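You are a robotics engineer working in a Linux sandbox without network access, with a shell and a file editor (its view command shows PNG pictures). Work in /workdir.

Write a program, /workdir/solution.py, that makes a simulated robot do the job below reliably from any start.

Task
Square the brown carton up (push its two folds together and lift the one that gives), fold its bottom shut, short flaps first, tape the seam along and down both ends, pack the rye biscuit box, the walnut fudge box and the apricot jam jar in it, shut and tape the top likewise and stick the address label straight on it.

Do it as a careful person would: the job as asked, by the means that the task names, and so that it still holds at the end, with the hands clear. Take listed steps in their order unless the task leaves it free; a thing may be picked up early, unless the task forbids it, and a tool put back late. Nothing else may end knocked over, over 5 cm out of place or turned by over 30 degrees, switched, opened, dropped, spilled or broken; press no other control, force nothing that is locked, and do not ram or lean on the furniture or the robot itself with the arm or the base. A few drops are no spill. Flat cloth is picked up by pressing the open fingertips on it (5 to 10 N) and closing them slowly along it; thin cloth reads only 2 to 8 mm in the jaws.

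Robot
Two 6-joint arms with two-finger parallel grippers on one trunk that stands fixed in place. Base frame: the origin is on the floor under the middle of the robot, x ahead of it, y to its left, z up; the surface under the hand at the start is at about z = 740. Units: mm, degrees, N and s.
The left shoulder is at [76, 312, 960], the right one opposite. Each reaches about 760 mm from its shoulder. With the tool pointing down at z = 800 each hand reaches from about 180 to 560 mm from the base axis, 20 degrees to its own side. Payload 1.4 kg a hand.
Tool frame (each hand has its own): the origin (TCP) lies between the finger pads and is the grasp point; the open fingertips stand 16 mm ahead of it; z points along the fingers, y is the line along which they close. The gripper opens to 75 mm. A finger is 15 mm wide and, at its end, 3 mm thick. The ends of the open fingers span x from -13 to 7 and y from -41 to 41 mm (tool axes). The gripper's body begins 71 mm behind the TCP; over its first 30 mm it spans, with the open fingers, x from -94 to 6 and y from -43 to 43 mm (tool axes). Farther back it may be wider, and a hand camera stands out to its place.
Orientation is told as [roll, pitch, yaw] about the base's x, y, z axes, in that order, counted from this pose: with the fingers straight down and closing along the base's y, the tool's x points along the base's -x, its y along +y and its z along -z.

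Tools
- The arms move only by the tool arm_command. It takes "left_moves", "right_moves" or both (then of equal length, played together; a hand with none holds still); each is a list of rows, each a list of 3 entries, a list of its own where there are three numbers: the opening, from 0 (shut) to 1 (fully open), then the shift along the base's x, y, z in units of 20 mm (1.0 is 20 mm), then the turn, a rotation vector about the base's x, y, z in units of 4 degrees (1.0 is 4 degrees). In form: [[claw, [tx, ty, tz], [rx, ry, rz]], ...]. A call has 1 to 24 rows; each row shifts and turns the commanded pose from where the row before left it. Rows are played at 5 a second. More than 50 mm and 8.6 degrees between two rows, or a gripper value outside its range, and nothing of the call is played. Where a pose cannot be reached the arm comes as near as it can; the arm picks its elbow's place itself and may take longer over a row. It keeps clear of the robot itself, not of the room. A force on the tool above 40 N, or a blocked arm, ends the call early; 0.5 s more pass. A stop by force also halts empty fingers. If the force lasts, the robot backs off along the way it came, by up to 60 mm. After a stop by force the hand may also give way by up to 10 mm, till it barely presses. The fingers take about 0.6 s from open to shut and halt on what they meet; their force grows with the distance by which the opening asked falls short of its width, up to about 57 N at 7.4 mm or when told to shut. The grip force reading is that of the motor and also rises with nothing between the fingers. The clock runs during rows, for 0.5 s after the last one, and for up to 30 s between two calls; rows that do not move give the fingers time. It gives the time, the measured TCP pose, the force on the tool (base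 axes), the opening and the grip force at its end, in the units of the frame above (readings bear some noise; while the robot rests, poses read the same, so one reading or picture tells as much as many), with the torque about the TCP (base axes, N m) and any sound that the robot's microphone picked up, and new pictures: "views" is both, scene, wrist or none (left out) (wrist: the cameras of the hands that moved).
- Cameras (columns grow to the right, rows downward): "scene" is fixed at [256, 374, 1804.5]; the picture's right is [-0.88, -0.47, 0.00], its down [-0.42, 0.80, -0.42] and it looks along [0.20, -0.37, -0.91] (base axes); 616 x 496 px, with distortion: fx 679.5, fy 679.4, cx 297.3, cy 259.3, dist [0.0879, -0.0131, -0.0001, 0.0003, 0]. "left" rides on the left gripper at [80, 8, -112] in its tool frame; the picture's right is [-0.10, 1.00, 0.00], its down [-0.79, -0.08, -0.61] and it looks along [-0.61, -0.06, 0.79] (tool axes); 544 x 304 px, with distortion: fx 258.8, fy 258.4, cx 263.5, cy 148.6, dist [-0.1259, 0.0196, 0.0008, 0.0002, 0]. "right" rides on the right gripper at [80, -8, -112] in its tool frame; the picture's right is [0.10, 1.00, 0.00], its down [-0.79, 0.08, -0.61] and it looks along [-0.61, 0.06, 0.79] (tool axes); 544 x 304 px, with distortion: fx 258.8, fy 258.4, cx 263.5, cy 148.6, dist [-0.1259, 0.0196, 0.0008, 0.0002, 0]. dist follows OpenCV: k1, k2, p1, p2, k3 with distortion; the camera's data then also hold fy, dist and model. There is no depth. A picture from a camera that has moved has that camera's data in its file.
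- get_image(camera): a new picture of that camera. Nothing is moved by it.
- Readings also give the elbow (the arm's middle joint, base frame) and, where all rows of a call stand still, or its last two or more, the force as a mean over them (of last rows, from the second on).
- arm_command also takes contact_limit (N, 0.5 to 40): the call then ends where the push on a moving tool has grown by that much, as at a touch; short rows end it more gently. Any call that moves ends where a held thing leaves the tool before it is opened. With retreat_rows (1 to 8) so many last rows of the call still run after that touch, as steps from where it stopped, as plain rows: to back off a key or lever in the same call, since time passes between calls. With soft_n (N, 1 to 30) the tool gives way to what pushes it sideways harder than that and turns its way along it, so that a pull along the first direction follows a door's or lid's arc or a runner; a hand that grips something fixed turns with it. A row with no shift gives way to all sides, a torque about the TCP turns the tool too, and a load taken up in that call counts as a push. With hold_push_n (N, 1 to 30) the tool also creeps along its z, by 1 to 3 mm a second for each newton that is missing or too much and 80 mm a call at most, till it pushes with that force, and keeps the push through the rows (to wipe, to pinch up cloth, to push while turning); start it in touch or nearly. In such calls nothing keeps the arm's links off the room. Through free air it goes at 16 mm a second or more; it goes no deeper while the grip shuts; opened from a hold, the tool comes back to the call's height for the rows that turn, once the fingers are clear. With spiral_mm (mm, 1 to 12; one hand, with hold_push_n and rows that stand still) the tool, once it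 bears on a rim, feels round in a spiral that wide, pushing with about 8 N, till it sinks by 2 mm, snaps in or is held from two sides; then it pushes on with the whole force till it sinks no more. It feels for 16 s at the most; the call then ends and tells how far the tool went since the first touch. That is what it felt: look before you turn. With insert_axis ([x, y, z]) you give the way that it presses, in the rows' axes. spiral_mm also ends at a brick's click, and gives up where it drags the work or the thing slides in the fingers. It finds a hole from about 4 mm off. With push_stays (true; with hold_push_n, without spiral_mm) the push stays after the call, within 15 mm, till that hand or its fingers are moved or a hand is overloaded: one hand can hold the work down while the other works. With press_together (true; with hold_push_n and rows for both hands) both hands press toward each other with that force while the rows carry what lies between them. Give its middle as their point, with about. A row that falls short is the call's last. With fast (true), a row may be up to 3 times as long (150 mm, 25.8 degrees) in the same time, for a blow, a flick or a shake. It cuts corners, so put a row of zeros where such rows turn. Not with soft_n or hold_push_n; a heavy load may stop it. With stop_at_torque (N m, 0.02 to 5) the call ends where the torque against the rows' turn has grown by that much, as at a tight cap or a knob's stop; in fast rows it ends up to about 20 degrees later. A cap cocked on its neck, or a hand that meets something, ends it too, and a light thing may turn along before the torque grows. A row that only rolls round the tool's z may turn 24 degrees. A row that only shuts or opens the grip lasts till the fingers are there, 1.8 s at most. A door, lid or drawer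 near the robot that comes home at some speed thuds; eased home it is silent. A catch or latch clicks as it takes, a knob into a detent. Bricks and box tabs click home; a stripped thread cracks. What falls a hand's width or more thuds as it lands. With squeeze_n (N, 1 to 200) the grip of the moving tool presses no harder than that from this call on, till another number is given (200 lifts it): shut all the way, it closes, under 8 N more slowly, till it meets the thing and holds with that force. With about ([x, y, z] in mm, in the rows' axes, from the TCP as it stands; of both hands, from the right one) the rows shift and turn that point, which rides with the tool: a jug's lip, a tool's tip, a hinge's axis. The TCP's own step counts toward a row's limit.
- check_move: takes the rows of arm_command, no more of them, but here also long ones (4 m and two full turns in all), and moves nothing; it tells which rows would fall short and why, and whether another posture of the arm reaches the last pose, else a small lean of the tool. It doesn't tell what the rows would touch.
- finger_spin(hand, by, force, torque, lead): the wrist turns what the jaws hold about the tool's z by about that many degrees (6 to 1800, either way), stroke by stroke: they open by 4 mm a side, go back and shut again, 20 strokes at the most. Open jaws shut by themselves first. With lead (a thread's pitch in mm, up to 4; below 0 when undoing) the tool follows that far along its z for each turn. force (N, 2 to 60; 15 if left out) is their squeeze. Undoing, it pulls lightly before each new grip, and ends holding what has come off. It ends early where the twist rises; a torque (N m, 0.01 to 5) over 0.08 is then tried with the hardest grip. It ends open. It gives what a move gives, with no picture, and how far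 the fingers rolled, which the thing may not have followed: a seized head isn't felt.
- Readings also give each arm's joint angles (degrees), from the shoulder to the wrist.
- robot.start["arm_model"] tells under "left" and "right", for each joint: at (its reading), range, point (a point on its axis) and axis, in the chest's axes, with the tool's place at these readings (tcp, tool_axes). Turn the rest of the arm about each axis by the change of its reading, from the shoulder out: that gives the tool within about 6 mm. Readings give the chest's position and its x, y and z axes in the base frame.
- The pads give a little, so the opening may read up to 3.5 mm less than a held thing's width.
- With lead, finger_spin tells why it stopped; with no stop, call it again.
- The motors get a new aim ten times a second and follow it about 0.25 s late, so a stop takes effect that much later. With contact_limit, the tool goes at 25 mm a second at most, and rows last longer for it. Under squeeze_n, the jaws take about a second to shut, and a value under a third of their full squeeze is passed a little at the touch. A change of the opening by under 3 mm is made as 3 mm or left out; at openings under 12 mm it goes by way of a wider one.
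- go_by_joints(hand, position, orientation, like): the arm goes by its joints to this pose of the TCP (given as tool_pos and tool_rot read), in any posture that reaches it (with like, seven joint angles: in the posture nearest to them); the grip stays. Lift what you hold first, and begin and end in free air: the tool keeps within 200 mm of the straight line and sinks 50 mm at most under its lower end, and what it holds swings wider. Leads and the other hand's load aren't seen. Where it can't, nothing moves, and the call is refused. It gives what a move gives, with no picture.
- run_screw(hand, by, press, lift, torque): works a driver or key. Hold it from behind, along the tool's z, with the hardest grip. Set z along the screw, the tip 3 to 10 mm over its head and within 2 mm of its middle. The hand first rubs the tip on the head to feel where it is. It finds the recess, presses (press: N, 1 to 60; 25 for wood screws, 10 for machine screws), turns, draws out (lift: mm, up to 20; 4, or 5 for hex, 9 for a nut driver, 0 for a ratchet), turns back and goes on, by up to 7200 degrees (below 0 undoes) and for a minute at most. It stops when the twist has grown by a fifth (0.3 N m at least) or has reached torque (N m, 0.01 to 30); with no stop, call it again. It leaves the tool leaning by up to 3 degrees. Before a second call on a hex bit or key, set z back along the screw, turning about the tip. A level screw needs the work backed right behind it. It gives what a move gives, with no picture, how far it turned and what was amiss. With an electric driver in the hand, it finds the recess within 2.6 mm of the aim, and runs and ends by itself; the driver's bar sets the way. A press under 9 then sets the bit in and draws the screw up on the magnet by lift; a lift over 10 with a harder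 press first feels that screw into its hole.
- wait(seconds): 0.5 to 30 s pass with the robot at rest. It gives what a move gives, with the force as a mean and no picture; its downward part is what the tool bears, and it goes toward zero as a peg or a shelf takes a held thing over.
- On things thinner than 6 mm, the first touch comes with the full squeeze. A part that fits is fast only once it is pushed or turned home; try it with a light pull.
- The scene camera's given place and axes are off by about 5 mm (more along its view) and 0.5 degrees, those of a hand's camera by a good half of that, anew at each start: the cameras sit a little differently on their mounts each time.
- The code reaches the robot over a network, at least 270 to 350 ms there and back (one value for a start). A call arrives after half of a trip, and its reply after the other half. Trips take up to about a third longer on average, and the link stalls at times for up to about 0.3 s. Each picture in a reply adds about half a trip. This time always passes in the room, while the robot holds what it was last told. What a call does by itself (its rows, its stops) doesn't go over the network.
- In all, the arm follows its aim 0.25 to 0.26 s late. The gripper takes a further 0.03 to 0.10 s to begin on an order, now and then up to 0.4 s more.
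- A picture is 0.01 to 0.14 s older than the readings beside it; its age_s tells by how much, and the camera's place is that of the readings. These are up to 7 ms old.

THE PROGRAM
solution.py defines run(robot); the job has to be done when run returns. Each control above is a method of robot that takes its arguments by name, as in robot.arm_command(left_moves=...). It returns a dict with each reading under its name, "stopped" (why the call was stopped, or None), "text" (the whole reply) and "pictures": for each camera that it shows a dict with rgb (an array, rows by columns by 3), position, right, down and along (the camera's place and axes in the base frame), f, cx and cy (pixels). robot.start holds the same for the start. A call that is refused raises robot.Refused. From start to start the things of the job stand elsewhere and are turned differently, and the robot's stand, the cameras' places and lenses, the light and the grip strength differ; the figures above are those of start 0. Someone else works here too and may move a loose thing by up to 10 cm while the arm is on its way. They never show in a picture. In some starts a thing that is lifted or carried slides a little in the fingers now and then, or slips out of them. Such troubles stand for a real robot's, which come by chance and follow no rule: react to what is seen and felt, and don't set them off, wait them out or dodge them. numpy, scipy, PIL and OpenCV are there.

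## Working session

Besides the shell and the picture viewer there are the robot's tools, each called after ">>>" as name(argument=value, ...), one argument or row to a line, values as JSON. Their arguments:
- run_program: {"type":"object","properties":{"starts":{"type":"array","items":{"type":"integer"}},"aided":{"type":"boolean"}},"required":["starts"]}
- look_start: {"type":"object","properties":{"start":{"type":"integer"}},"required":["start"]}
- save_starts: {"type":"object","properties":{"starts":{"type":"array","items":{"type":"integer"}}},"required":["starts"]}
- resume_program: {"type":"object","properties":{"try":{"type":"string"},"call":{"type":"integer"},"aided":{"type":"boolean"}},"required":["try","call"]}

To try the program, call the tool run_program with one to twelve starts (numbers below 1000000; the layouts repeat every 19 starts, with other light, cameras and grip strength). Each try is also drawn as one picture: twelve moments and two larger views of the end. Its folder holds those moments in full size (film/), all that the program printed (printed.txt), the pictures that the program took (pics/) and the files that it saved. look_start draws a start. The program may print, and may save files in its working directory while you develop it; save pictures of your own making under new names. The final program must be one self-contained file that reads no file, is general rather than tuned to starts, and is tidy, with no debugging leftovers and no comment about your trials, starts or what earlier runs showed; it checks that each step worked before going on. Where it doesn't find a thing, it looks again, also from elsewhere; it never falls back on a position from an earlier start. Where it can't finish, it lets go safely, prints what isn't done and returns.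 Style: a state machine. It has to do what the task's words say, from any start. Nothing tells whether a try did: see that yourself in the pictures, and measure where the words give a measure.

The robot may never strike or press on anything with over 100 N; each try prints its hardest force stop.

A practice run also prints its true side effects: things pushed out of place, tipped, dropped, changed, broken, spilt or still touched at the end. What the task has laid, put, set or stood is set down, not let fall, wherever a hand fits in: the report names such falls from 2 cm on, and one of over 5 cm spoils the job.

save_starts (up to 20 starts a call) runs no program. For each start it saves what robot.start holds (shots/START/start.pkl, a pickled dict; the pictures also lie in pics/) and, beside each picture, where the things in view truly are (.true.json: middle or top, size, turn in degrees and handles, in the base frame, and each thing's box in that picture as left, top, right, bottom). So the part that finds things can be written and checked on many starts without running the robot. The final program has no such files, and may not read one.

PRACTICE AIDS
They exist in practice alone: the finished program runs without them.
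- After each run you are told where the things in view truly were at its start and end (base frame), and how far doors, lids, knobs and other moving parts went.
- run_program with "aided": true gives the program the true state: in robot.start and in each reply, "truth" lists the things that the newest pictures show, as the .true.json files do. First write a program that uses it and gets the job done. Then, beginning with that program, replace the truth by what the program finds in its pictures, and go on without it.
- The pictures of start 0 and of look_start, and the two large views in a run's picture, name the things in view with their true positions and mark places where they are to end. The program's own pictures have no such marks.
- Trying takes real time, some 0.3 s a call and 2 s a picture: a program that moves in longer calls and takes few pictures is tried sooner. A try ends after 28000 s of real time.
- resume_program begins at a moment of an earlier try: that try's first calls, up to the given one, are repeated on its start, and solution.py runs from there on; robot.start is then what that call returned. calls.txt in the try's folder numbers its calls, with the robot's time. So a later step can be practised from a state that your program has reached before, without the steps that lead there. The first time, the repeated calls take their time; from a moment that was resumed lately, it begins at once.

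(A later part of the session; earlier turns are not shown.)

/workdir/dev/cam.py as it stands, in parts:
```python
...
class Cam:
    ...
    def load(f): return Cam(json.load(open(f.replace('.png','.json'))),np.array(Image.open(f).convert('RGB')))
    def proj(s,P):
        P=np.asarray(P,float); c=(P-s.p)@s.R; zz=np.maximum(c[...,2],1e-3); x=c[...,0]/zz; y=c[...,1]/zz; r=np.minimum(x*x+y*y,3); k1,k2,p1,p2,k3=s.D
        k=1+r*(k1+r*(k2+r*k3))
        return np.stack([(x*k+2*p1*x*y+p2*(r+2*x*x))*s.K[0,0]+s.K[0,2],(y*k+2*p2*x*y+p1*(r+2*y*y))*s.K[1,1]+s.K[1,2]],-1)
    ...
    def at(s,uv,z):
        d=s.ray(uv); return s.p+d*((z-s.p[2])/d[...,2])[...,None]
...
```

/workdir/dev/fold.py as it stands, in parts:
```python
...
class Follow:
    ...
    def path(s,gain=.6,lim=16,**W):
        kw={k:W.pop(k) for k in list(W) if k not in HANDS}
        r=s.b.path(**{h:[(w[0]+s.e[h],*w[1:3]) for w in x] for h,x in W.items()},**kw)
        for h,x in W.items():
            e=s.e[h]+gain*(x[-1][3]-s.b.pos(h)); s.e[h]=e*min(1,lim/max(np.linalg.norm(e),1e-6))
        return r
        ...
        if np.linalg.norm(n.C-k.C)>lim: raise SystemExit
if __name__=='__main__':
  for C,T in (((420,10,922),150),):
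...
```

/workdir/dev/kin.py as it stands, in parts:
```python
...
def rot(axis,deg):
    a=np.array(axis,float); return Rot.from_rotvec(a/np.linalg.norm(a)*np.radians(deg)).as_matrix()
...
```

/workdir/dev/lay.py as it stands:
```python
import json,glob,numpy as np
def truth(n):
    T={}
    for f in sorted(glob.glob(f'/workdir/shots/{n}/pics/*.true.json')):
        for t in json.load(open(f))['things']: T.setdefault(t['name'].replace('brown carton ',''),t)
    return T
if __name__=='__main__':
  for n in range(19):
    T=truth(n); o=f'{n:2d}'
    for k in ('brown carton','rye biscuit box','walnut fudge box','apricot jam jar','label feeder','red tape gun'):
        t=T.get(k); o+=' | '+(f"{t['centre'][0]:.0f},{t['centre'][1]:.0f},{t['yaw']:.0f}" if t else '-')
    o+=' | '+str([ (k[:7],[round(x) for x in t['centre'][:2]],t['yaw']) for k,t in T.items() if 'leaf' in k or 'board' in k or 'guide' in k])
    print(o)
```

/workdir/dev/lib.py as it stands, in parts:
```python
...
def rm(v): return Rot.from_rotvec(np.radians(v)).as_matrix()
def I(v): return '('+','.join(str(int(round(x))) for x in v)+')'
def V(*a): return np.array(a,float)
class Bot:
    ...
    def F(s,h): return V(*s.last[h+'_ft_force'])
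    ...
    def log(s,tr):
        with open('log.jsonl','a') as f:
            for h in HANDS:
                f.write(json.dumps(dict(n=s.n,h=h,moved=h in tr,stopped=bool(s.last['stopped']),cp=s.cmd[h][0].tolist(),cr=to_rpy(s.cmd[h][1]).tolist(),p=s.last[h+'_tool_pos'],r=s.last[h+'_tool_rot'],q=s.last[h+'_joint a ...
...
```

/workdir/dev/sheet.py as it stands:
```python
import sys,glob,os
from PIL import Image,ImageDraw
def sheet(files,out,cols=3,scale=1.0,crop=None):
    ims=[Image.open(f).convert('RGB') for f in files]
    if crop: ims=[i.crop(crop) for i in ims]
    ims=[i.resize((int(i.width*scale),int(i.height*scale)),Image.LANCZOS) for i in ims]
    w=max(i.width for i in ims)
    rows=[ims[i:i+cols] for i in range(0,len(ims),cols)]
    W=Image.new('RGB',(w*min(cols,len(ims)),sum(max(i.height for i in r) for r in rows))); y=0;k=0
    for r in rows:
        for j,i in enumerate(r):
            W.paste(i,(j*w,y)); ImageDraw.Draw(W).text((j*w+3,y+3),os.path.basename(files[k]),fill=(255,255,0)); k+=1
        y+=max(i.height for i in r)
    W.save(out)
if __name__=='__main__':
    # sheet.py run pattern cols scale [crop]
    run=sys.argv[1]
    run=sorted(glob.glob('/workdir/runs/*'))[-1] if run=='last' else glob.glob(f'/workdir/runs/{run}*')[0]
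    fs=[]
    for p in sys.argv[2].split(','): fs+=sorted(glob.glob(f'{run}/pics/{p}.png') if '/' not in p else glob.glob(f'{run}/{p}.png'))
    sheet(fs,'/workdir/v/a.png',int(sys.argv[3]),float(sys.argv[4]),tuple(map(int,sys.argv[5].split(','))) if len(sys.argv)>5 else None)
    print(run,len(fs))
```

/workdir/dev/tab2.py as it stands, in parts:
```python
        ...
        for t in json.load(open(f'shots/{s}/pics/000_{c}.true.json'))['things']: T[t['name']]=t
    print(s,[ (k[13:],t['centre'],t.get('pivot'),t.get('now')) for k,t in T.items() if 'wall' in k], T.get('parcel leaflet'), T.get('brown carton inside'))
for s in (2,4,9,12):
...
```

>>> resume_program(
  try="081_start7",
  call=489,
  aided=true,
)

```text
start 7: the program ran to its end; ended at 839 s after 16 calls; force stops 0; side effects: parcel gun is still touched; picture: runs/084_start7/film.png
truly, at the start (base frame, mm): brown carton middle [359.0, 25.0, 742.0], turned -90.0 degrees; rye biscuit box middle [400.0, 240.0, 760.0], turned -90.0 degrees; brown carton inside top [312.0, 25.0, 818.0], turned -90.0 degrees; walnut fudge box middle [305.0, 212.0, 758.0], turned -80.0 degrees; apricot jam jar middle [495.0, 230.0, 765.0], turned -90.0 degrees; address label middle [485.0, -320.0, 815.0], turned -90.0 degrees; brown carton back wall middle [359.0, -125.0, 751.0], turned to 178.0 degrees (shut 90.0, open 0.0); brown carton back bottom flap middle [268.0, -125.0, 751.0], turned to 0.0 degrees (shut 90.0, open 0.0); brown carton back top flap middle [451.0, -125.0, 751.0], turned to 0.0 degrees (shut 90.0, open 0.0); brown carton front bottom flap middle [268.0, 25.0, 742.0], turned to 0.0 degrees (shut 90.0, open 0.0); brown carton left wall middle [359.0, 50.0, 748.0],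 turned to 2.0 degrees (shut 90.0, open 0.0); brown carton left bottom flap middle [272.0, 50.0, 748.0], turned to 0.0 degrees (shut 90.0, open 0.0); brown carton left top flap middle [447.0, 50.0, 748.0], turned to 0.0 degrees (shut 90.0, open 0.0); brown carton front top flap middle [451.0, 25.0, 742.0], turned to 0.0 degrees (shut 90.0, open 0.0); label feeder middle [515.0, -320.0, 777.0], turned -90.0 degrees; red tape gun middle [386.0, -455.0, 769.0], turned 0.0 degrees
truly, at the end (base frame, mm): brown carton middle [392.0, -53.0, 795.0], turned 141.0 degrees; rye biscuit box middle [446.0, 52.0, 767.0], turned 138.0 degrees; apricot jam jar middle [488.0, -31.0, 772.0], turned -117.0 degrees; address label middle [485.0, -320.0, 815.0], turned -90.0 degrees; red tape gun middle [396.0, -21.0, 1137.0], turned -71.0 degrees; brown carton front top flap middle [410.0, -30.0, 872.0], turned to 51.1 degrees (shut 90.0, open 0.0); brown carton back top flap middle [473.0, 39.0, 871.0], turned to 52.9 degrees (shut 90.0, open 0.0); brown carton right top flap middle [391.0, 44.0, 845.0], turned to 88.7 degrees (shut 90.0, open 0.0); brown carton left top flap middle [493.0, -34.0, 845.0], turned to 88.7 degrees (shut 90.0, open 0.0); brown carton right wall middle [362.0, 69.0, 795.0], turned to 92.2 degrees (shut 90.0, open 0.0); brown carton back wall middle [492.0, 63.0, 795.0], turned to 87.8 degrees (shut 90.0, open 0.0); brown carton left bottom flap middle [493.0, -34.0, 745.0], turned to 89.7 degrees (shut 90.0, open 0.0)
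truly, parts that move: brown carton back wall turns from 90 (shut) to 0 (open) degrees: 178 at the start, 87.8 to 178 on the way, 87.8 at the end; brown carton back bottom flap turns from 90 (shut) to 0 (open) degrees: 0 at the start, 0 to 0 on the way, 0 at the end; brown carton back top flap turns from 90 (shut) to 0 (open) degrees: 0 at the start, 0 to 52.9 on the way, 52.9 at the end; brown carton front bottom flap turns from 90 (shut) to 0 (open) degrees: 0 at the start, 0 to 0 on the way, 0 at the end; brown carton left wall turns from 90 (shut) to 0 (open) degrees: 2 at the start, 2 to 2 on the way, 2 at the end; brown carton left bottom flap turns from 90 (shut) to 0 (open) degrees: 0 at the start, 0 to 89.7 on the way, 89.7 at the end; brown carton left top flap turns from 90 (shut) to 0 (open) degrees: 0 at the start, 0 to 88.7 on the way, 88.7 at the end; brown carton front top flap turns from 90 (shut) to 0 (open) degrees: 0 at the start, 0 to 51.1 on the way, 51.1 at the end
[ 393.3  -21.3 1005.7]
[381.6 -33.6 988. ]
```

```bash
cd /workdir; python3 - <<'E'
import sys; sys.path.insert(0,'dev')
from sheet import sheet
import glob
sheet(sorted(glob.glob(sorted(glob.glob('runs/0*'))[-1]+'/pics/*left.png'))[-2:],'v/a.png',1,2)
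E
```

```text
(no output)
```

View /workdir/v/a.png

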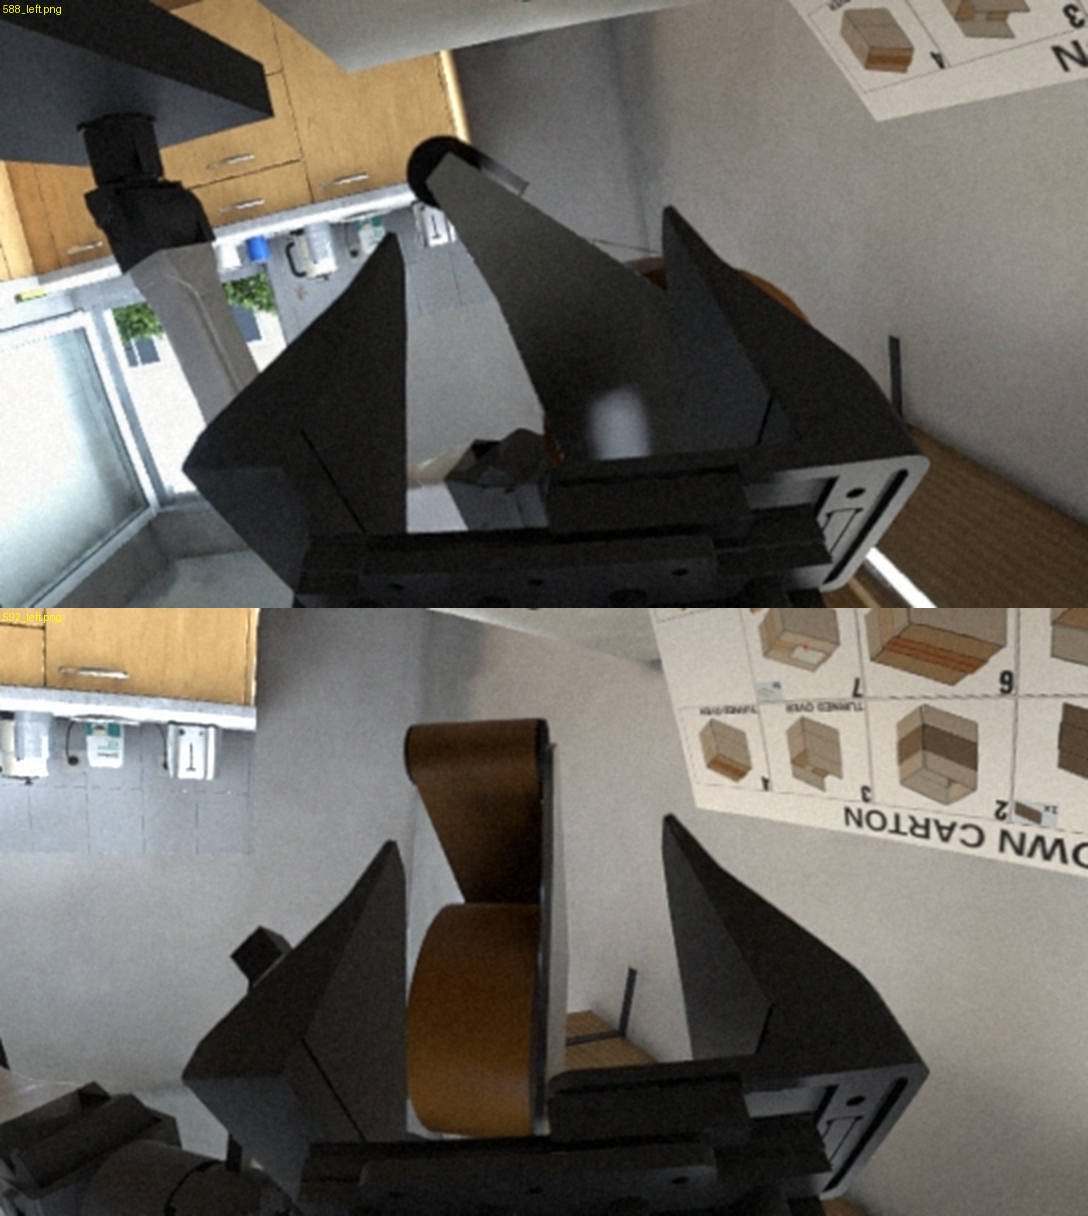

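```bash
cd /workdir; ls runs/080_start7/pics | tail -6; cat shots/2/pics/*right.true.json | head -c 1800; echo; cat shots/2/pics/*right.json; python3 -c "
import pickle; s=pickle.load(open('shots/2/start.pkl','rb')); print(s.keys()); print(s['arm_model']['right'])"
```

```text
495_scene.json
495_scene.png
498_scene.json
498_scene.png
499_left.json
499_left.png
{"time_s": 0.0, "things": [{"name": "brown carton", "centre": [382.0, 147.0, 742.0], "size": [200.0, 106.0, 4.0], "yaw": -86.0, "tilt": 0, "foot_top_z": [740.0, 743.0]}, {"name": "rye biscuit box", "centre": [450.0, 390.0, 760.0], "size": [115.0, 55.0, 40.0], "yaw": -90.0, "tilt": 0, "foot_top_z": [740.0, 780.0], "box": [452, 146, 536, 187]}, {"name": "brown carton inside", "top": [335.0, 144.0, 818.0], "size": [188.0, 138.0], "yaw": -86.0}, {"name": "walnut fudge box", "centre": [356.0, 426.0, 758.0], "size": [105.0, 52.0, 36.0], "yaw": 100.0, "tilt": 0, "foot_top_z": [740.0, 776.0], "box": [496, 95, 553, 143]}, {"name": "apricot jam jar", "centre": [545.0, 380.0, 765.0], "size": [54.0, 54.0, 50.0], "yaw": -90.0, "tilt": 0, "foot_top_z": [740.0, 790.0], "box": [444, 187, 487, 227]}, {"name": "address label", "centre": [535.0, -170.0, 815.0], "size": [70.0, 105.0, 0.0], "yaw": -90.0, "tilt": 0, "foot_top_z": [814.0, 816.0]}, {"name": "brown carton back bottom flap", "centre": [301.0, -8.0, 751.0], "handles": [[273.0, -42.0, 751.0]], "moves": "turns", "axis": [0.07, -1.0, 0.0], "pivot": [339.0, -6.0, 751.0], "now": 0.0, "shut_open": [90.0, 0.0], "box": [177, 32, 343, 99]}, {"name": "brown carton back wall", "centre": [392.0, -2.0, 751.0], "moves": "turns", "axis": [-1.0, -0.07, 0.0], "pivot": [399.0, -102.0, 749.0], "now": 178.0, "shut_open": [90.0, 0.0], "box": [188, 91, 340, 161]}, {"name": "brown carton front bottom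 flap", "centre": [291.0, 141.0, 742.0], "handles": [[259.0, 172.0, 742.0]], "moves": "turns", "axis": [-0.07, 1.0, 0.0], "pivot": [329.0, 144.0, 742.0], "now": 0.0, "shut_open": [90.0, 0.0], "box": [303, 23, 460, 94]}, {"name": "brown carton left bottom flap", "centre": [293.0, 167.0, 748.0], "handles": [[265.0, 141.0, 749.0]], "moves": "turns", "axis": [0
{"position": [193.6, -7.9, 1068.6], "right": [-0.103, 0.9947, 0.0087], "down": [0.7862, 0.076, 0.6132], "along": [0.6093, 0.07, -0.7898], "f": 258.8, "cx": 263.5, "cy": 148.6, "fy": 258.4, "dist": [-0.1259, 0.0196, 0.0008, 0.0002, 0], "model": "radial", "age_s": 0.034}dict_keys(['stopped', 'text', 'time_s', 'left_tool_pos', 'left_tool_rot', 'left_ft_force', 'left_wrist_torque', 'left_finger_gap', 'left_grip_force', 'left_joint angles', 'left_elbow', 'right_tool_pos', 'right_tool_rot', 'right_ft_force', 'right_wrist_torque', 'right_finger_gap', 'right_grip_force', 'right_joint angles', 'right_elbow', 'chest position', 'chest axes', 'pictures', 'arm_model'])
{'at': [49.33, 27.61, 0.0, 75.33, 76.73, 89.7, 49.12], 'range': [[-148.0, 173.0], [-88.0, 118.0], [0.0, 0.0], [2.0, 175.0], [-88.0, 88.0], [2.0, 178.0], [-118.0, 118.0]], 'point': [[60.0, -300.0, -40.9], [73.0, -284.8, 0.0], [73.0, -284.8, 0.0], [152.7, -192.0, 233.9], [317.1, -0.7, 237.5], [343.2, 29.5, 163.8], [317.4, -0.1, 128.2]], 'axis': [[0.0, 0.0, 1.0], [-0.7585, 0.6517, 0.0], [0.0, 0.0, 0.0], [-0.7585, 0.6517, 0.0], [-0.7585, 0.6517, 0.0], [-0.6517, -0.7585, -0.0056], [-0.0003, 0.0076, -1.0]], 'slides': [False, False, False, False, False, False, False], 'tcp': [273.4, 0.7, -2.7], 'tool_axes': [[-1.0, -0.0036, 0.0002], [-0.0036, 1.0, 0.0076], [-0.0003, 0.0076, -1.0]]}
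```

```bash
cd /workdir/dev; cat > camerr.py <<'E'
from cam import *
from lib import *
import glob,itertools
from scipy.optimize import least_squares
CUB=('rye biscuit box','walnut fudge box','apricot jam jar','label feeder','address label','parcel leaflet','brown carton')
def corners(t):
    if 'size' in t and len(t['size'])==3 and t['name'] in CUB and t['tilt']<2:
        s=V(*t['size']); 
        return V(*t['centre'])+np.array([rot(Z,t['yaw'])@(s*e/2) for e in itertools.product((1,-1),repeat=3)])
def fit(c,things,prior=(6,4)):
    H,W=c.rgb.shape[:2]; O=[(corners(t),V(*t['box'])) for t in things if 'box' in t and corners(t) is not None and t['name']!='parcel leaflet']
    p0,R0_=c.p.copy(),c.R.copy()
    O=[(P,b,np.array([b[0]>0,b[1]>0,b[2]<W,b[3]<H])) for P,b in O if ((P-p0)@R0_[:,2]).min()>50]
    O=[o for o in O if o[2].all()]
    def res(x):
        c.p=p0+x[:3]; c.R=rm(x[3:])@R0_
        return np.r_[np.concatenate([(np.r_[c.proj(P).min(0),c.proj(P).max(0)]-b)[m] for P,b,m in O]+[[]])*2,x[:3]/prior[0],x[3:]/prior[1]]
    r=least_squares(res,np.zeros(6),loss='soft_l1'); e=res(r.x)[:-6]/2; cov=np.linalg.inv(r.jac.T@r.jac)
    return r.x,np.sqrt(np.mean(e**2)) if len(e) else 0,len(O),np.sqrt(np.diag(cov)),p0,R0_
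if __name__=='__main__':
  for n in range(19):
    o=f'{n:2d}'
    for k in ('scene','left','right'):
        f=glob.glob(f'/workdir/shots/{n}/pics/*{k}.png')[0]; c=Cam.load(f); x,e,m,sd,p0,R0_=fit(c,json.load(open(f.replace('.png','.true.json')))['things'],(5,.5) if k=='scene' else (6,4))
        if k=='scene':
            P=V(400,30,850); uv=c.proj(P); c.p,c.R=p0,R0_; o+=f' scene off{I(c.at(uv,850)-P)} n{m} e{e:.1f}'
        else: o+=f' |{k[0]} {I(x[:3])} {np.round(x[3:],1)} n{m} e{e:.1f}'
    print(o)
E
python3 camerr.py
```

```text
 0 scene off(1,9,0) n6 e5.8 |l (26,146,-2) [-13.    7.5  -4.5] n3 e13.9 |r (-10,11,-8) [-0.5 -4.6 -3. ] n4 e15.5
 1 scene off(0,2,0) n5 e6.1 |l (3,37,0) [-3.1 -1.5 -2.5] n3 e10.3 |r (1,6,1) [-0.2 -0.6 -0.5] n4 e2.6
 2 scene off(-5,15,0) n5 e3.2 |l (10,68,0) [-13.    2.5  -0.6] n4 e19.4 |r (-89,37,10) [ -4.8  -4.4 -11.2] n3 e10.3
 3 scene off(1,13,0) n5 e8.2 |l (21,11,14) [-3.4  1.9 -3.9] n4 e5.4 |r (-24,13,-16) [-1.1 -2.8 -1.9] n4 e8.9
 4 scene off(6,3,0) n5 e15.9 |l (-6,10,32) [-2.4 -1.   5.2] n3 e3.4 |r (-17,38,3) [-2.8 -1.4 -3.3] n4 e3.8
 5 scene off(-10,-9,0) n5 e2.1 |l (9,44,11) [-4.   3.2 -4. ] n4 e4.3 |r (0,22,2) [ 0.2  0.2 -0.2] n5 e2.5
 6 scene off(4,-1,0) n5 e9.7 |l (21,5,26) [ 2.2  3.7 -3.8] n6 e4.4 |r (-20,19,-7) [ 0.1 -3.2 -0.9] n4 e4.7
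 7 scene off(-3,4,0) n4 e21.0 |l (47,154,0) [-24.8   6.9 -10.9] n3 e17.1 |r (-3,20,3) [-3.6 -1.1 -0.6] n4 e3.7
 8 scene off(1,1,0) n5 e2.6 |l (-1,0,3) [ 2.6 -0.3 -2.5] n2 e1.6 |r (9,4,-4) [-1.1 -0.5  0.6] n4 e3.3
 9 scene off(4,6,0) n5 e4.1 |l (-10,-4,6) [-0.4 -2.8  2.3] n6 e5.8 |r (-88,54,38) [-8.4 -2.4 -7.7] n4 e9.9
10 scene off(1,-3,0) n5 e1.2 |l (-69,51,1) [-0.7 -5.1  0.4] n3 e13.5 |r (-16,19,19) [-1.4 -1.5 -3.1] n4 e13.9
11 scene off(3,13,0) n5 e13.5 |l (-2,6,5) [-0.5 -0.7 -2.7] n3 e2.7 |r (-8,30,-4) [-6.3  0.6 -2.1] n4 e9.9
12 scene off(3,-4,0) n5 e10.3 |l (-4,42,9) [-7.6  1.6 -0.9] n4 e9.0 |r (-36,24,6) [-4.8 -2.8 -1.4] n3 e14.5
13 scene off(5,2,0) n5 e7.9 |l (-7,3,0) [ 1.7  0.3 -3.5] n2 e3.6 |r (-16,17,-14) [-2.  -3.  -3.1] n4 e17.9
14 scene off(4,-12,0) n5 e5.1 |l (-3,5,59) [ 1.3  1.6 -3.8] n1 e1.2 |r (-5,8,1) [ 0.4 -1.1 -2.5] n4 e3.7
15 scene off(5,-8,0) n4 e1.4 |l (11,-1,12) [-0.3  1.4 -3. ] n3 e15.3 |r (9,5,-7) [ 0.8 -1.4 -1.6] n3 e2.3
16 scene off(-3,-7,0) n5 e7.7 |l (9,40,-4) [-7.2  2.2  2. ] n3 e4.2 |r (-18,34,-7) [-4.5 -3.6 -0.7] n4 e4.6
17 scene off(1,-2,0) n5 e3.1 |l (-4,0,10) [0.1 1.9 2.8] n2 e3.3 |r (-16,-33,60) [ 0.4  6.5 -4.7] n2 e1.9
18 scene off(6,0,0) n5 e7.6 |l (-2,35,-1) [-4.7  1.6  1. ] n4 e3.3 |r (-35,51,-1) [-3.7 -3.  -5.6] n4 e8.8
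```

```bash
cd /workdir/dev; python3 - <<'E'
from camerr import *
for n,k in ((10,'scene'),(7,'scene'),(11,'scene'),(2,'left'),(11,'right')):
    f=glob.glob(f'/workdir/shots/{n}/pics/*{k}.png')[0]; c=Cam.load(f)
    for t in json.load(open(f.replace('.png','.true.json')))['things']:
        P=corners(t)
        if P is not None and 'box' in t: u=c.proj(P); print(n,k,t['name'][:12],t['yaw'],t['box'],I(V(*t['box'])-np.r_[u.min(0),u.max(0)]))
E
```

```text
10 scene rye biscuit  78.0 [156, 239, 215, 272] (2,0,1,0)
10 scene walnut fudge 48.0 [158, 293, 218, 344] (2,0,2,-1)
10 scene apricot jam  -95.0 [165, 195, 194, 226] (2,1,1,-2)
10 scene address labe -77.0 [399, 155, 452, 211] (1,-1,2,-1)
10 scene label feeder -77.0 [378, 138, 456, 214] (3,1,0,-4)
7 scene rye biscuit  -90.0 [128, 260, 204, 307] (-1,-6,-2,-12)
7 scene walnut fudge -80.0 [155, 306, 229, 363] (-3,-6,-3,-8)
7 scene address labe -90.0 [458, 181, 469, 187] (18,52,-31,-4)
7 scene label feeder -90.0 [436, 174, 459, 188] (24,65,-49,-13)
11 scene rye biscuit  -90.0 [142, 300, 213, 341] (-5,5,-11,-15)
11 scene walnut fudge -117.0 [150, 400, 176, 433] (-4,7,-45,6)
11 scene apricot jam  -90.0 [144, 263, 180, 284] (0,10,-11,-15)
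11 scene address labe -90.0 [400, 106, 461, 150] (-8,1,-10,-19)
11 scene label feeder -90.0 [373, 86, 465, 155] (-7,2,-11,-25)
11 scene parcel leafl -90.0 [101, -3, 373, 209] (2,70,-33,3)
2 left brown carton -86.0 [148, 35, 182, 114] (120,-4,2,-19)
2 left rye biscuit  -90.0 [233, 98, 323, 151] (1,4,1,1)
2 left walnut fudge 100.0 [256, 19, 354, 91] (3,2,2,2)
2 left apricot jam  -90.0 [257, 156, 293, 199] (0,6,-1,1)
2 left address labe -90.0 [-25, 194, 5, 225] (32,6,-6,-1)
2 left label feeder -90.0 [-26, 169, 48, 239] (30,1,-5,3)
11 right rye biscuit  -90.0 [434, 138, 524, 190] (23,14,26,20)
11 right walnut fudge -117.0 [513, 48, 553, 123] (24,10,-14,8)
11 right apricot jam  -90.0 [425, 187, 470, 230] (26,18,19,19)
11 right address labe -90.0 [78, 160, 125, 198] (19,2,1,-13)
11 right label feeder -90.0 [71, 149, 144, 209] (21,11,-13,-17)
11 right parcel leafl -90.0 [179, 215, 383, 329] (87,11,-17,-56)
```

```bash
cd /workdir; python3 - <<'E'
import sys; sys.path.insert(0,'dev')
import glob,cv2,numpy as np
from PIL import Image
T=[]
for n in range(19):
    im=np.array(Image.open(glob.glob(f'shots/{n}/pics/*scene.png')[0]).convert('RGB')); s=im.shape; im=cv2.resize(im,(320,258),interpolation=cv2.INTER_AREA); cv2.putText(im,f'{n} {s[1]}x{s[0]}',(4,14),0,.5,(255,255,0)); T.append(im)
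T.append(T[0]*0)
Image.fromarray(np.vstack([np.hstack(T[i:i+5]) for i in range(0,20,5)])).save('v/a.png')
import json
for n in range(19):
    d=json.load(open(glob.glob(f'shots/{n}/pics/*scene.json')[0])); print(n,np.round(d['position']),np.round(d['along'],2),round(d['f']),end=' | ')
E
```

```text
0 [ 256.  374. 1804.] [ 0.2  -0.37 -0.91] 680 | 1 [  86.  -10. 1723.] [ 0.29  0.12 -0.95] 630 | 2 [  71. -192. 2050.] [ 0.3   0.24 -0.92] 682 | 3 [  96.  349. 2035.] [ 0.22 -0.23 -0.95] 682 | 4 [ 200.  247. 1702.] [ 0.23 -0.1  -0.97] 542 | 5 [  89.  -79. 1727.] [ 0.3   0.11 -0.95] 676 | 6 [  69.  117. 1716.] [ 0.33  0.03 -0.94] 682 | 7 [  72.   98. 1711.] [ 0.33 -0.09 -0.94] 577 | 8 [   3.  -39. 2078.] [ 0.28  0.09 -0.96] 682 | 9 [ 216.  353. 1692.] [ 0.24 -0.19 -0.95] 560 | 10 [  93.  102. 2134.] [ 0.27 -0.05 -0.96] 682 | 11 [ 191.  227. 1752.] [ 0.22 -0.12 -0.97] 558 | 12 [ 315.   -3. 1730.] [ 0.18  0.04 -0.98] 555 | 13 [  24.   14. 1706.] [ 0.38  0.04 -0.93] 682 | 14 [ 122. 1039. 1475.] [ 0.16 -0.82 -0.55] 682 | 15 [ 371. -731. 1821.] [ 0.09  0.61 -0.79] 682 | 16 [ 175.  107. 1726.] [ 0.19 -0.02 -0.98] 543 | 17 [  79. -372. 1641.] [ 0.33  0.51 -0.8 ] 682 | 18 [ 180.  199. 1766.] [ 0.15 -0.04 -0.99] 546 | 
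```

View /workdir/v/a.png

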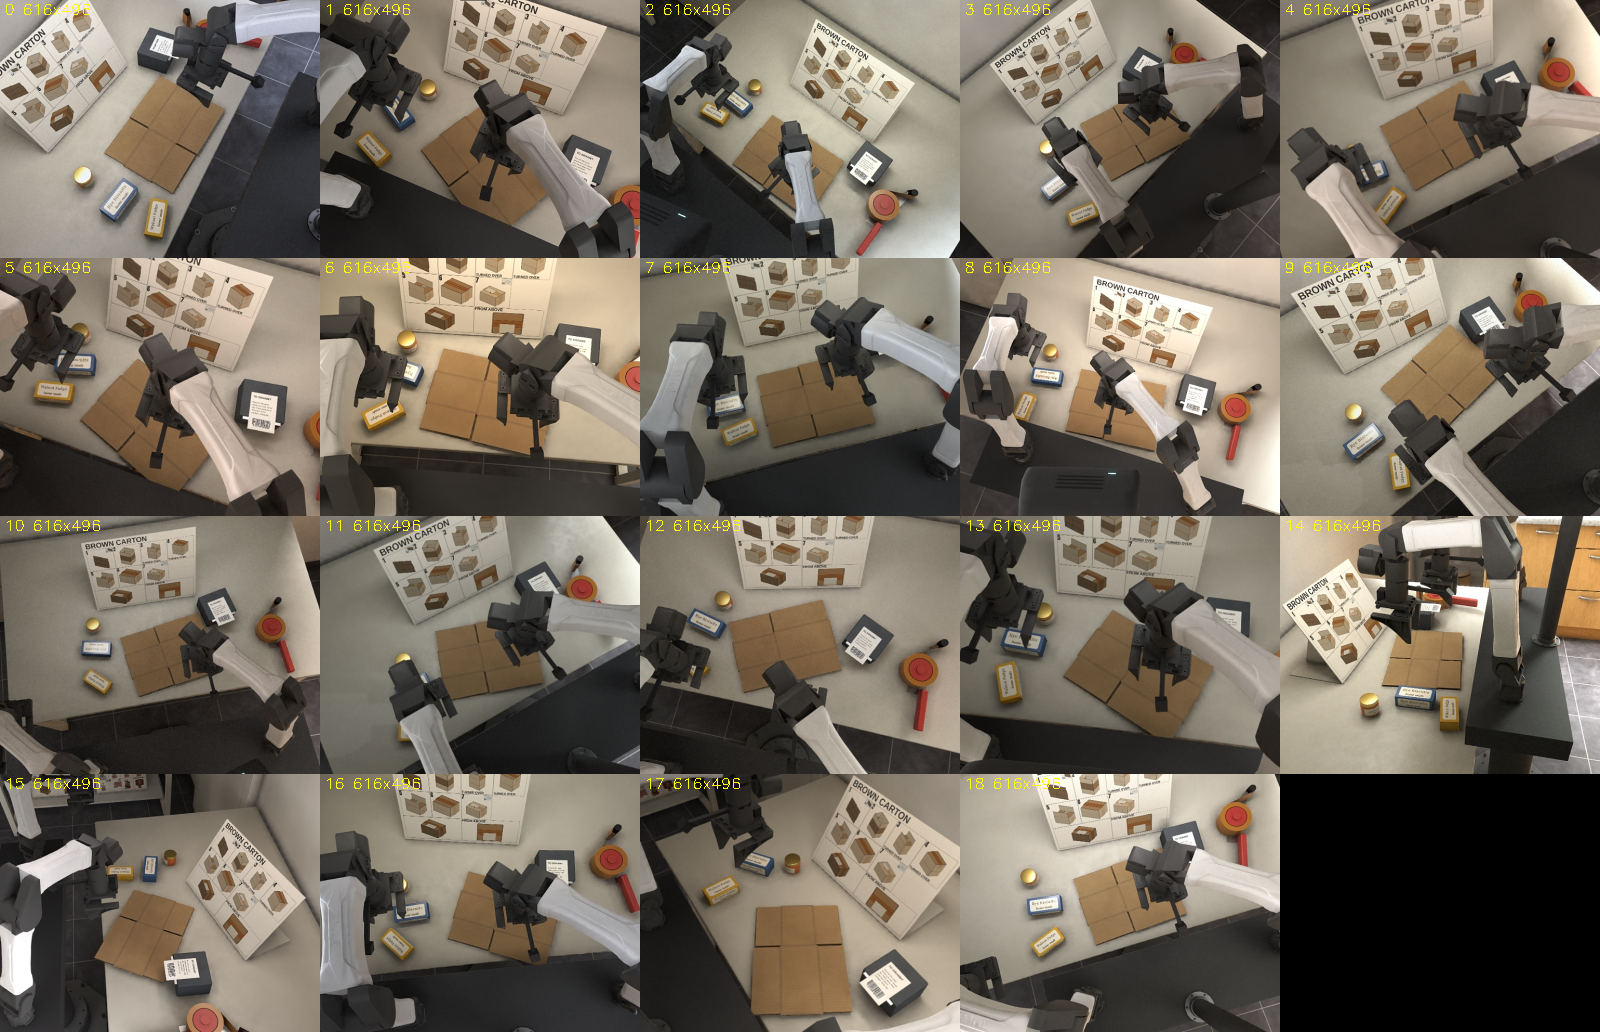

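```bash
cd /workdir/dev; cat > colr.py <<'E'
from cam import *
from lib import *
from lay import truth
import glob,cv2
# colour statistics of materials relative to the table
def feat(rgb): 
    f=cv2.GaussianBlur(rgb.astype(np.float32),(0,0),1)+6; L=np.log(f); return np.stack([np.log(f.mean(2)),L[...,0]-L[...,2],L[...,0]+L[...,2]-2*L[...,1]],-1)
np.set_printoptions(precision=2)
for n in (0,2,3,6,8,10,12,14,15,17,18):
    c=Cam.load(glob.glob(f'/workdir/shots/{n}/pics/*scene.png')[0]); F=feat(c.rgb); T=truth(n)
    def at(P):
        uv=c.proj(np.array(P)).round().astype(int).reshape(-1,2); ok=(uv[:,0]>=0)&(uv[:,0]<616)&(uv[:,1]>=0)&(uv[:,1]<496); return F[uv[ok,1],uv[ok,0]]
    g=np.array([(x,y,740) for x in range(330,560,10) for y in range(-400,450,10)]); t=at(g); t=t[t[:,0]>np.median(t[:,0])-.1]; w=np.median(t,0)
    o=f'{n} table {w}'
    def loc(k,pts): 
        t=T.get(k); 
        if t is None: return '-'
        v=at([V(*t['centre'])+rot(Z,t['yaw'])@p for p in pts]); return str(np.median(v,0)-w) if len(v) else '-'
    o+=' card'+loc('brown carton',[(a,b,8) for a in (-80,-40,0,100,200) for b in (-100,0,100)])
    o+=' roll'+loc('red tape gun',[(38+45*np.cos(a),8+45*np.sin(a),29) for a in range(6)])+' red'+loc('red tape gun',[(38+20*np.cos(a),8+20*np.sin(a),29) for a in range(6)])
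    o+=' feed'+loc('label feeder',[(a,b,38) for a in (-48,48) for b in (0,20,40)])+' lid'+loc('apricot jam jar',[(a,b,25) for a in (-12,0,12) for b in (-12,0,12)])
    print(o)
E
python3 colr.py
python3 - <<'E'
import sys; sys.path.insert(0,'/workdir/dev')
from cam import *
from lay import truth
import glob
ims=[]
for n,k in ((2,'left'),(8,'left'),(9,'left'),(12,'left'),(17,'left'),(0,'scene'),(14,'scene'),(15,'scene')):
    C=Cam.load(glob.glob(f'/workdir/shots/{n}/pics/*{k}.png')[0]); T=truth(n); o=np.mean([T[x]['centre'] for x in ('rye biscuit box','walnut fudge box','apricot jam jar')],0)
    u,v=C.proj(o); s=np.linalg.norm(o-C.p)/C.K[0,0]*1.0
    ims.append(cv2.warpAffine(C.rgb,np.array([[s,0,190-s*u],[0,s,190-s*v]]),(380,380),flags=cv2.INTER_CUBIC))
Image.fromarray(np.vstack([np.hstack(ims[i:i+4]) for i in range(0,len(ims),4)])).save('/workdir/v/a.png')
E
```

```text
0 table [ 4.85  0.46 -0.07] card[-0.1   0.08 -0.04] roll[-0.65 -0.48  0.11] red[-0.59 -0.48  0.12] feed[-0.3  -0.5   0.08] lid[ 0.63 -0.37 -0.  ]
2 table [ 5.12  0.13 -0.08] card[-0.38  0.45 -0.07] roll[-0.42  0.36  0.06] red[-0.41  0.65  0.56] feed[-0.23 -0.06  0.02] lid[-0.16  0.65 -0.34]
3 table [ 4.99  0.13 -0.05] card[-0.42  0.44 -0.07] roll[-0.54  1.04 -0.  ] red[-0.63  1.09  0.94] feed[ 0.01 -0.05  0.02] lid[ 0.29  0.16 -0.23]
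6 table [ 5.12  0.29 -0.08] card[-0.36  0.45 -0.08] roll[-0.19  0.6  -0.05] red[-0.37  0.62  0.71] feed[-0.56 -0.17  0.05] lid[ 0.05  0.62 -0.4 ]
8 table [ 5.32  0.19 -0.03] card[-0.52  0.44 -0.07] roll- red- feed[-0.66 -0.16  0.04] lid[-0.18  0.64 -0.4 ]
10 table [ 4.86  0.15 -0.04] card[-0.34  0.43 -0.05] roll[-0.41  1.1  -0.29] red[-0.55  1.    0.93] feed[-0.58 -0.22  0.04] lid[ 0.18  0.54 -0.36]
12 table [ 4.8   0.18 -0.06] card[-0.22  0.43 -0.06] roll- red- feed[-0.46 -0.2   0.07] lid[-0.04  0.62 -0.36]
14 table [ 5.16  0.17 -0.08] card[-0.32  0.44 -0.08] roll- red- feed[-1.07 -0.05  0.02] lid[ 0.2   0.29 -0.32]
15 table [ 4.8   0.19 -0.04] card- roll- red- feed- lid[-0.67  0.62 -0.37]
17 table [ 4.91  0.22 -0.06] card- roll- red- feed[-0.45 -0.19  0.05] lid[-0.67  0.7  -0.41]
18 table [ 5.24  0.11 -0.04] card[-0.43  0.45 -0.09] roll- red- feed[-0.65 -0.18  0.05] lid[ 0.1   0.47 -0.34]
```

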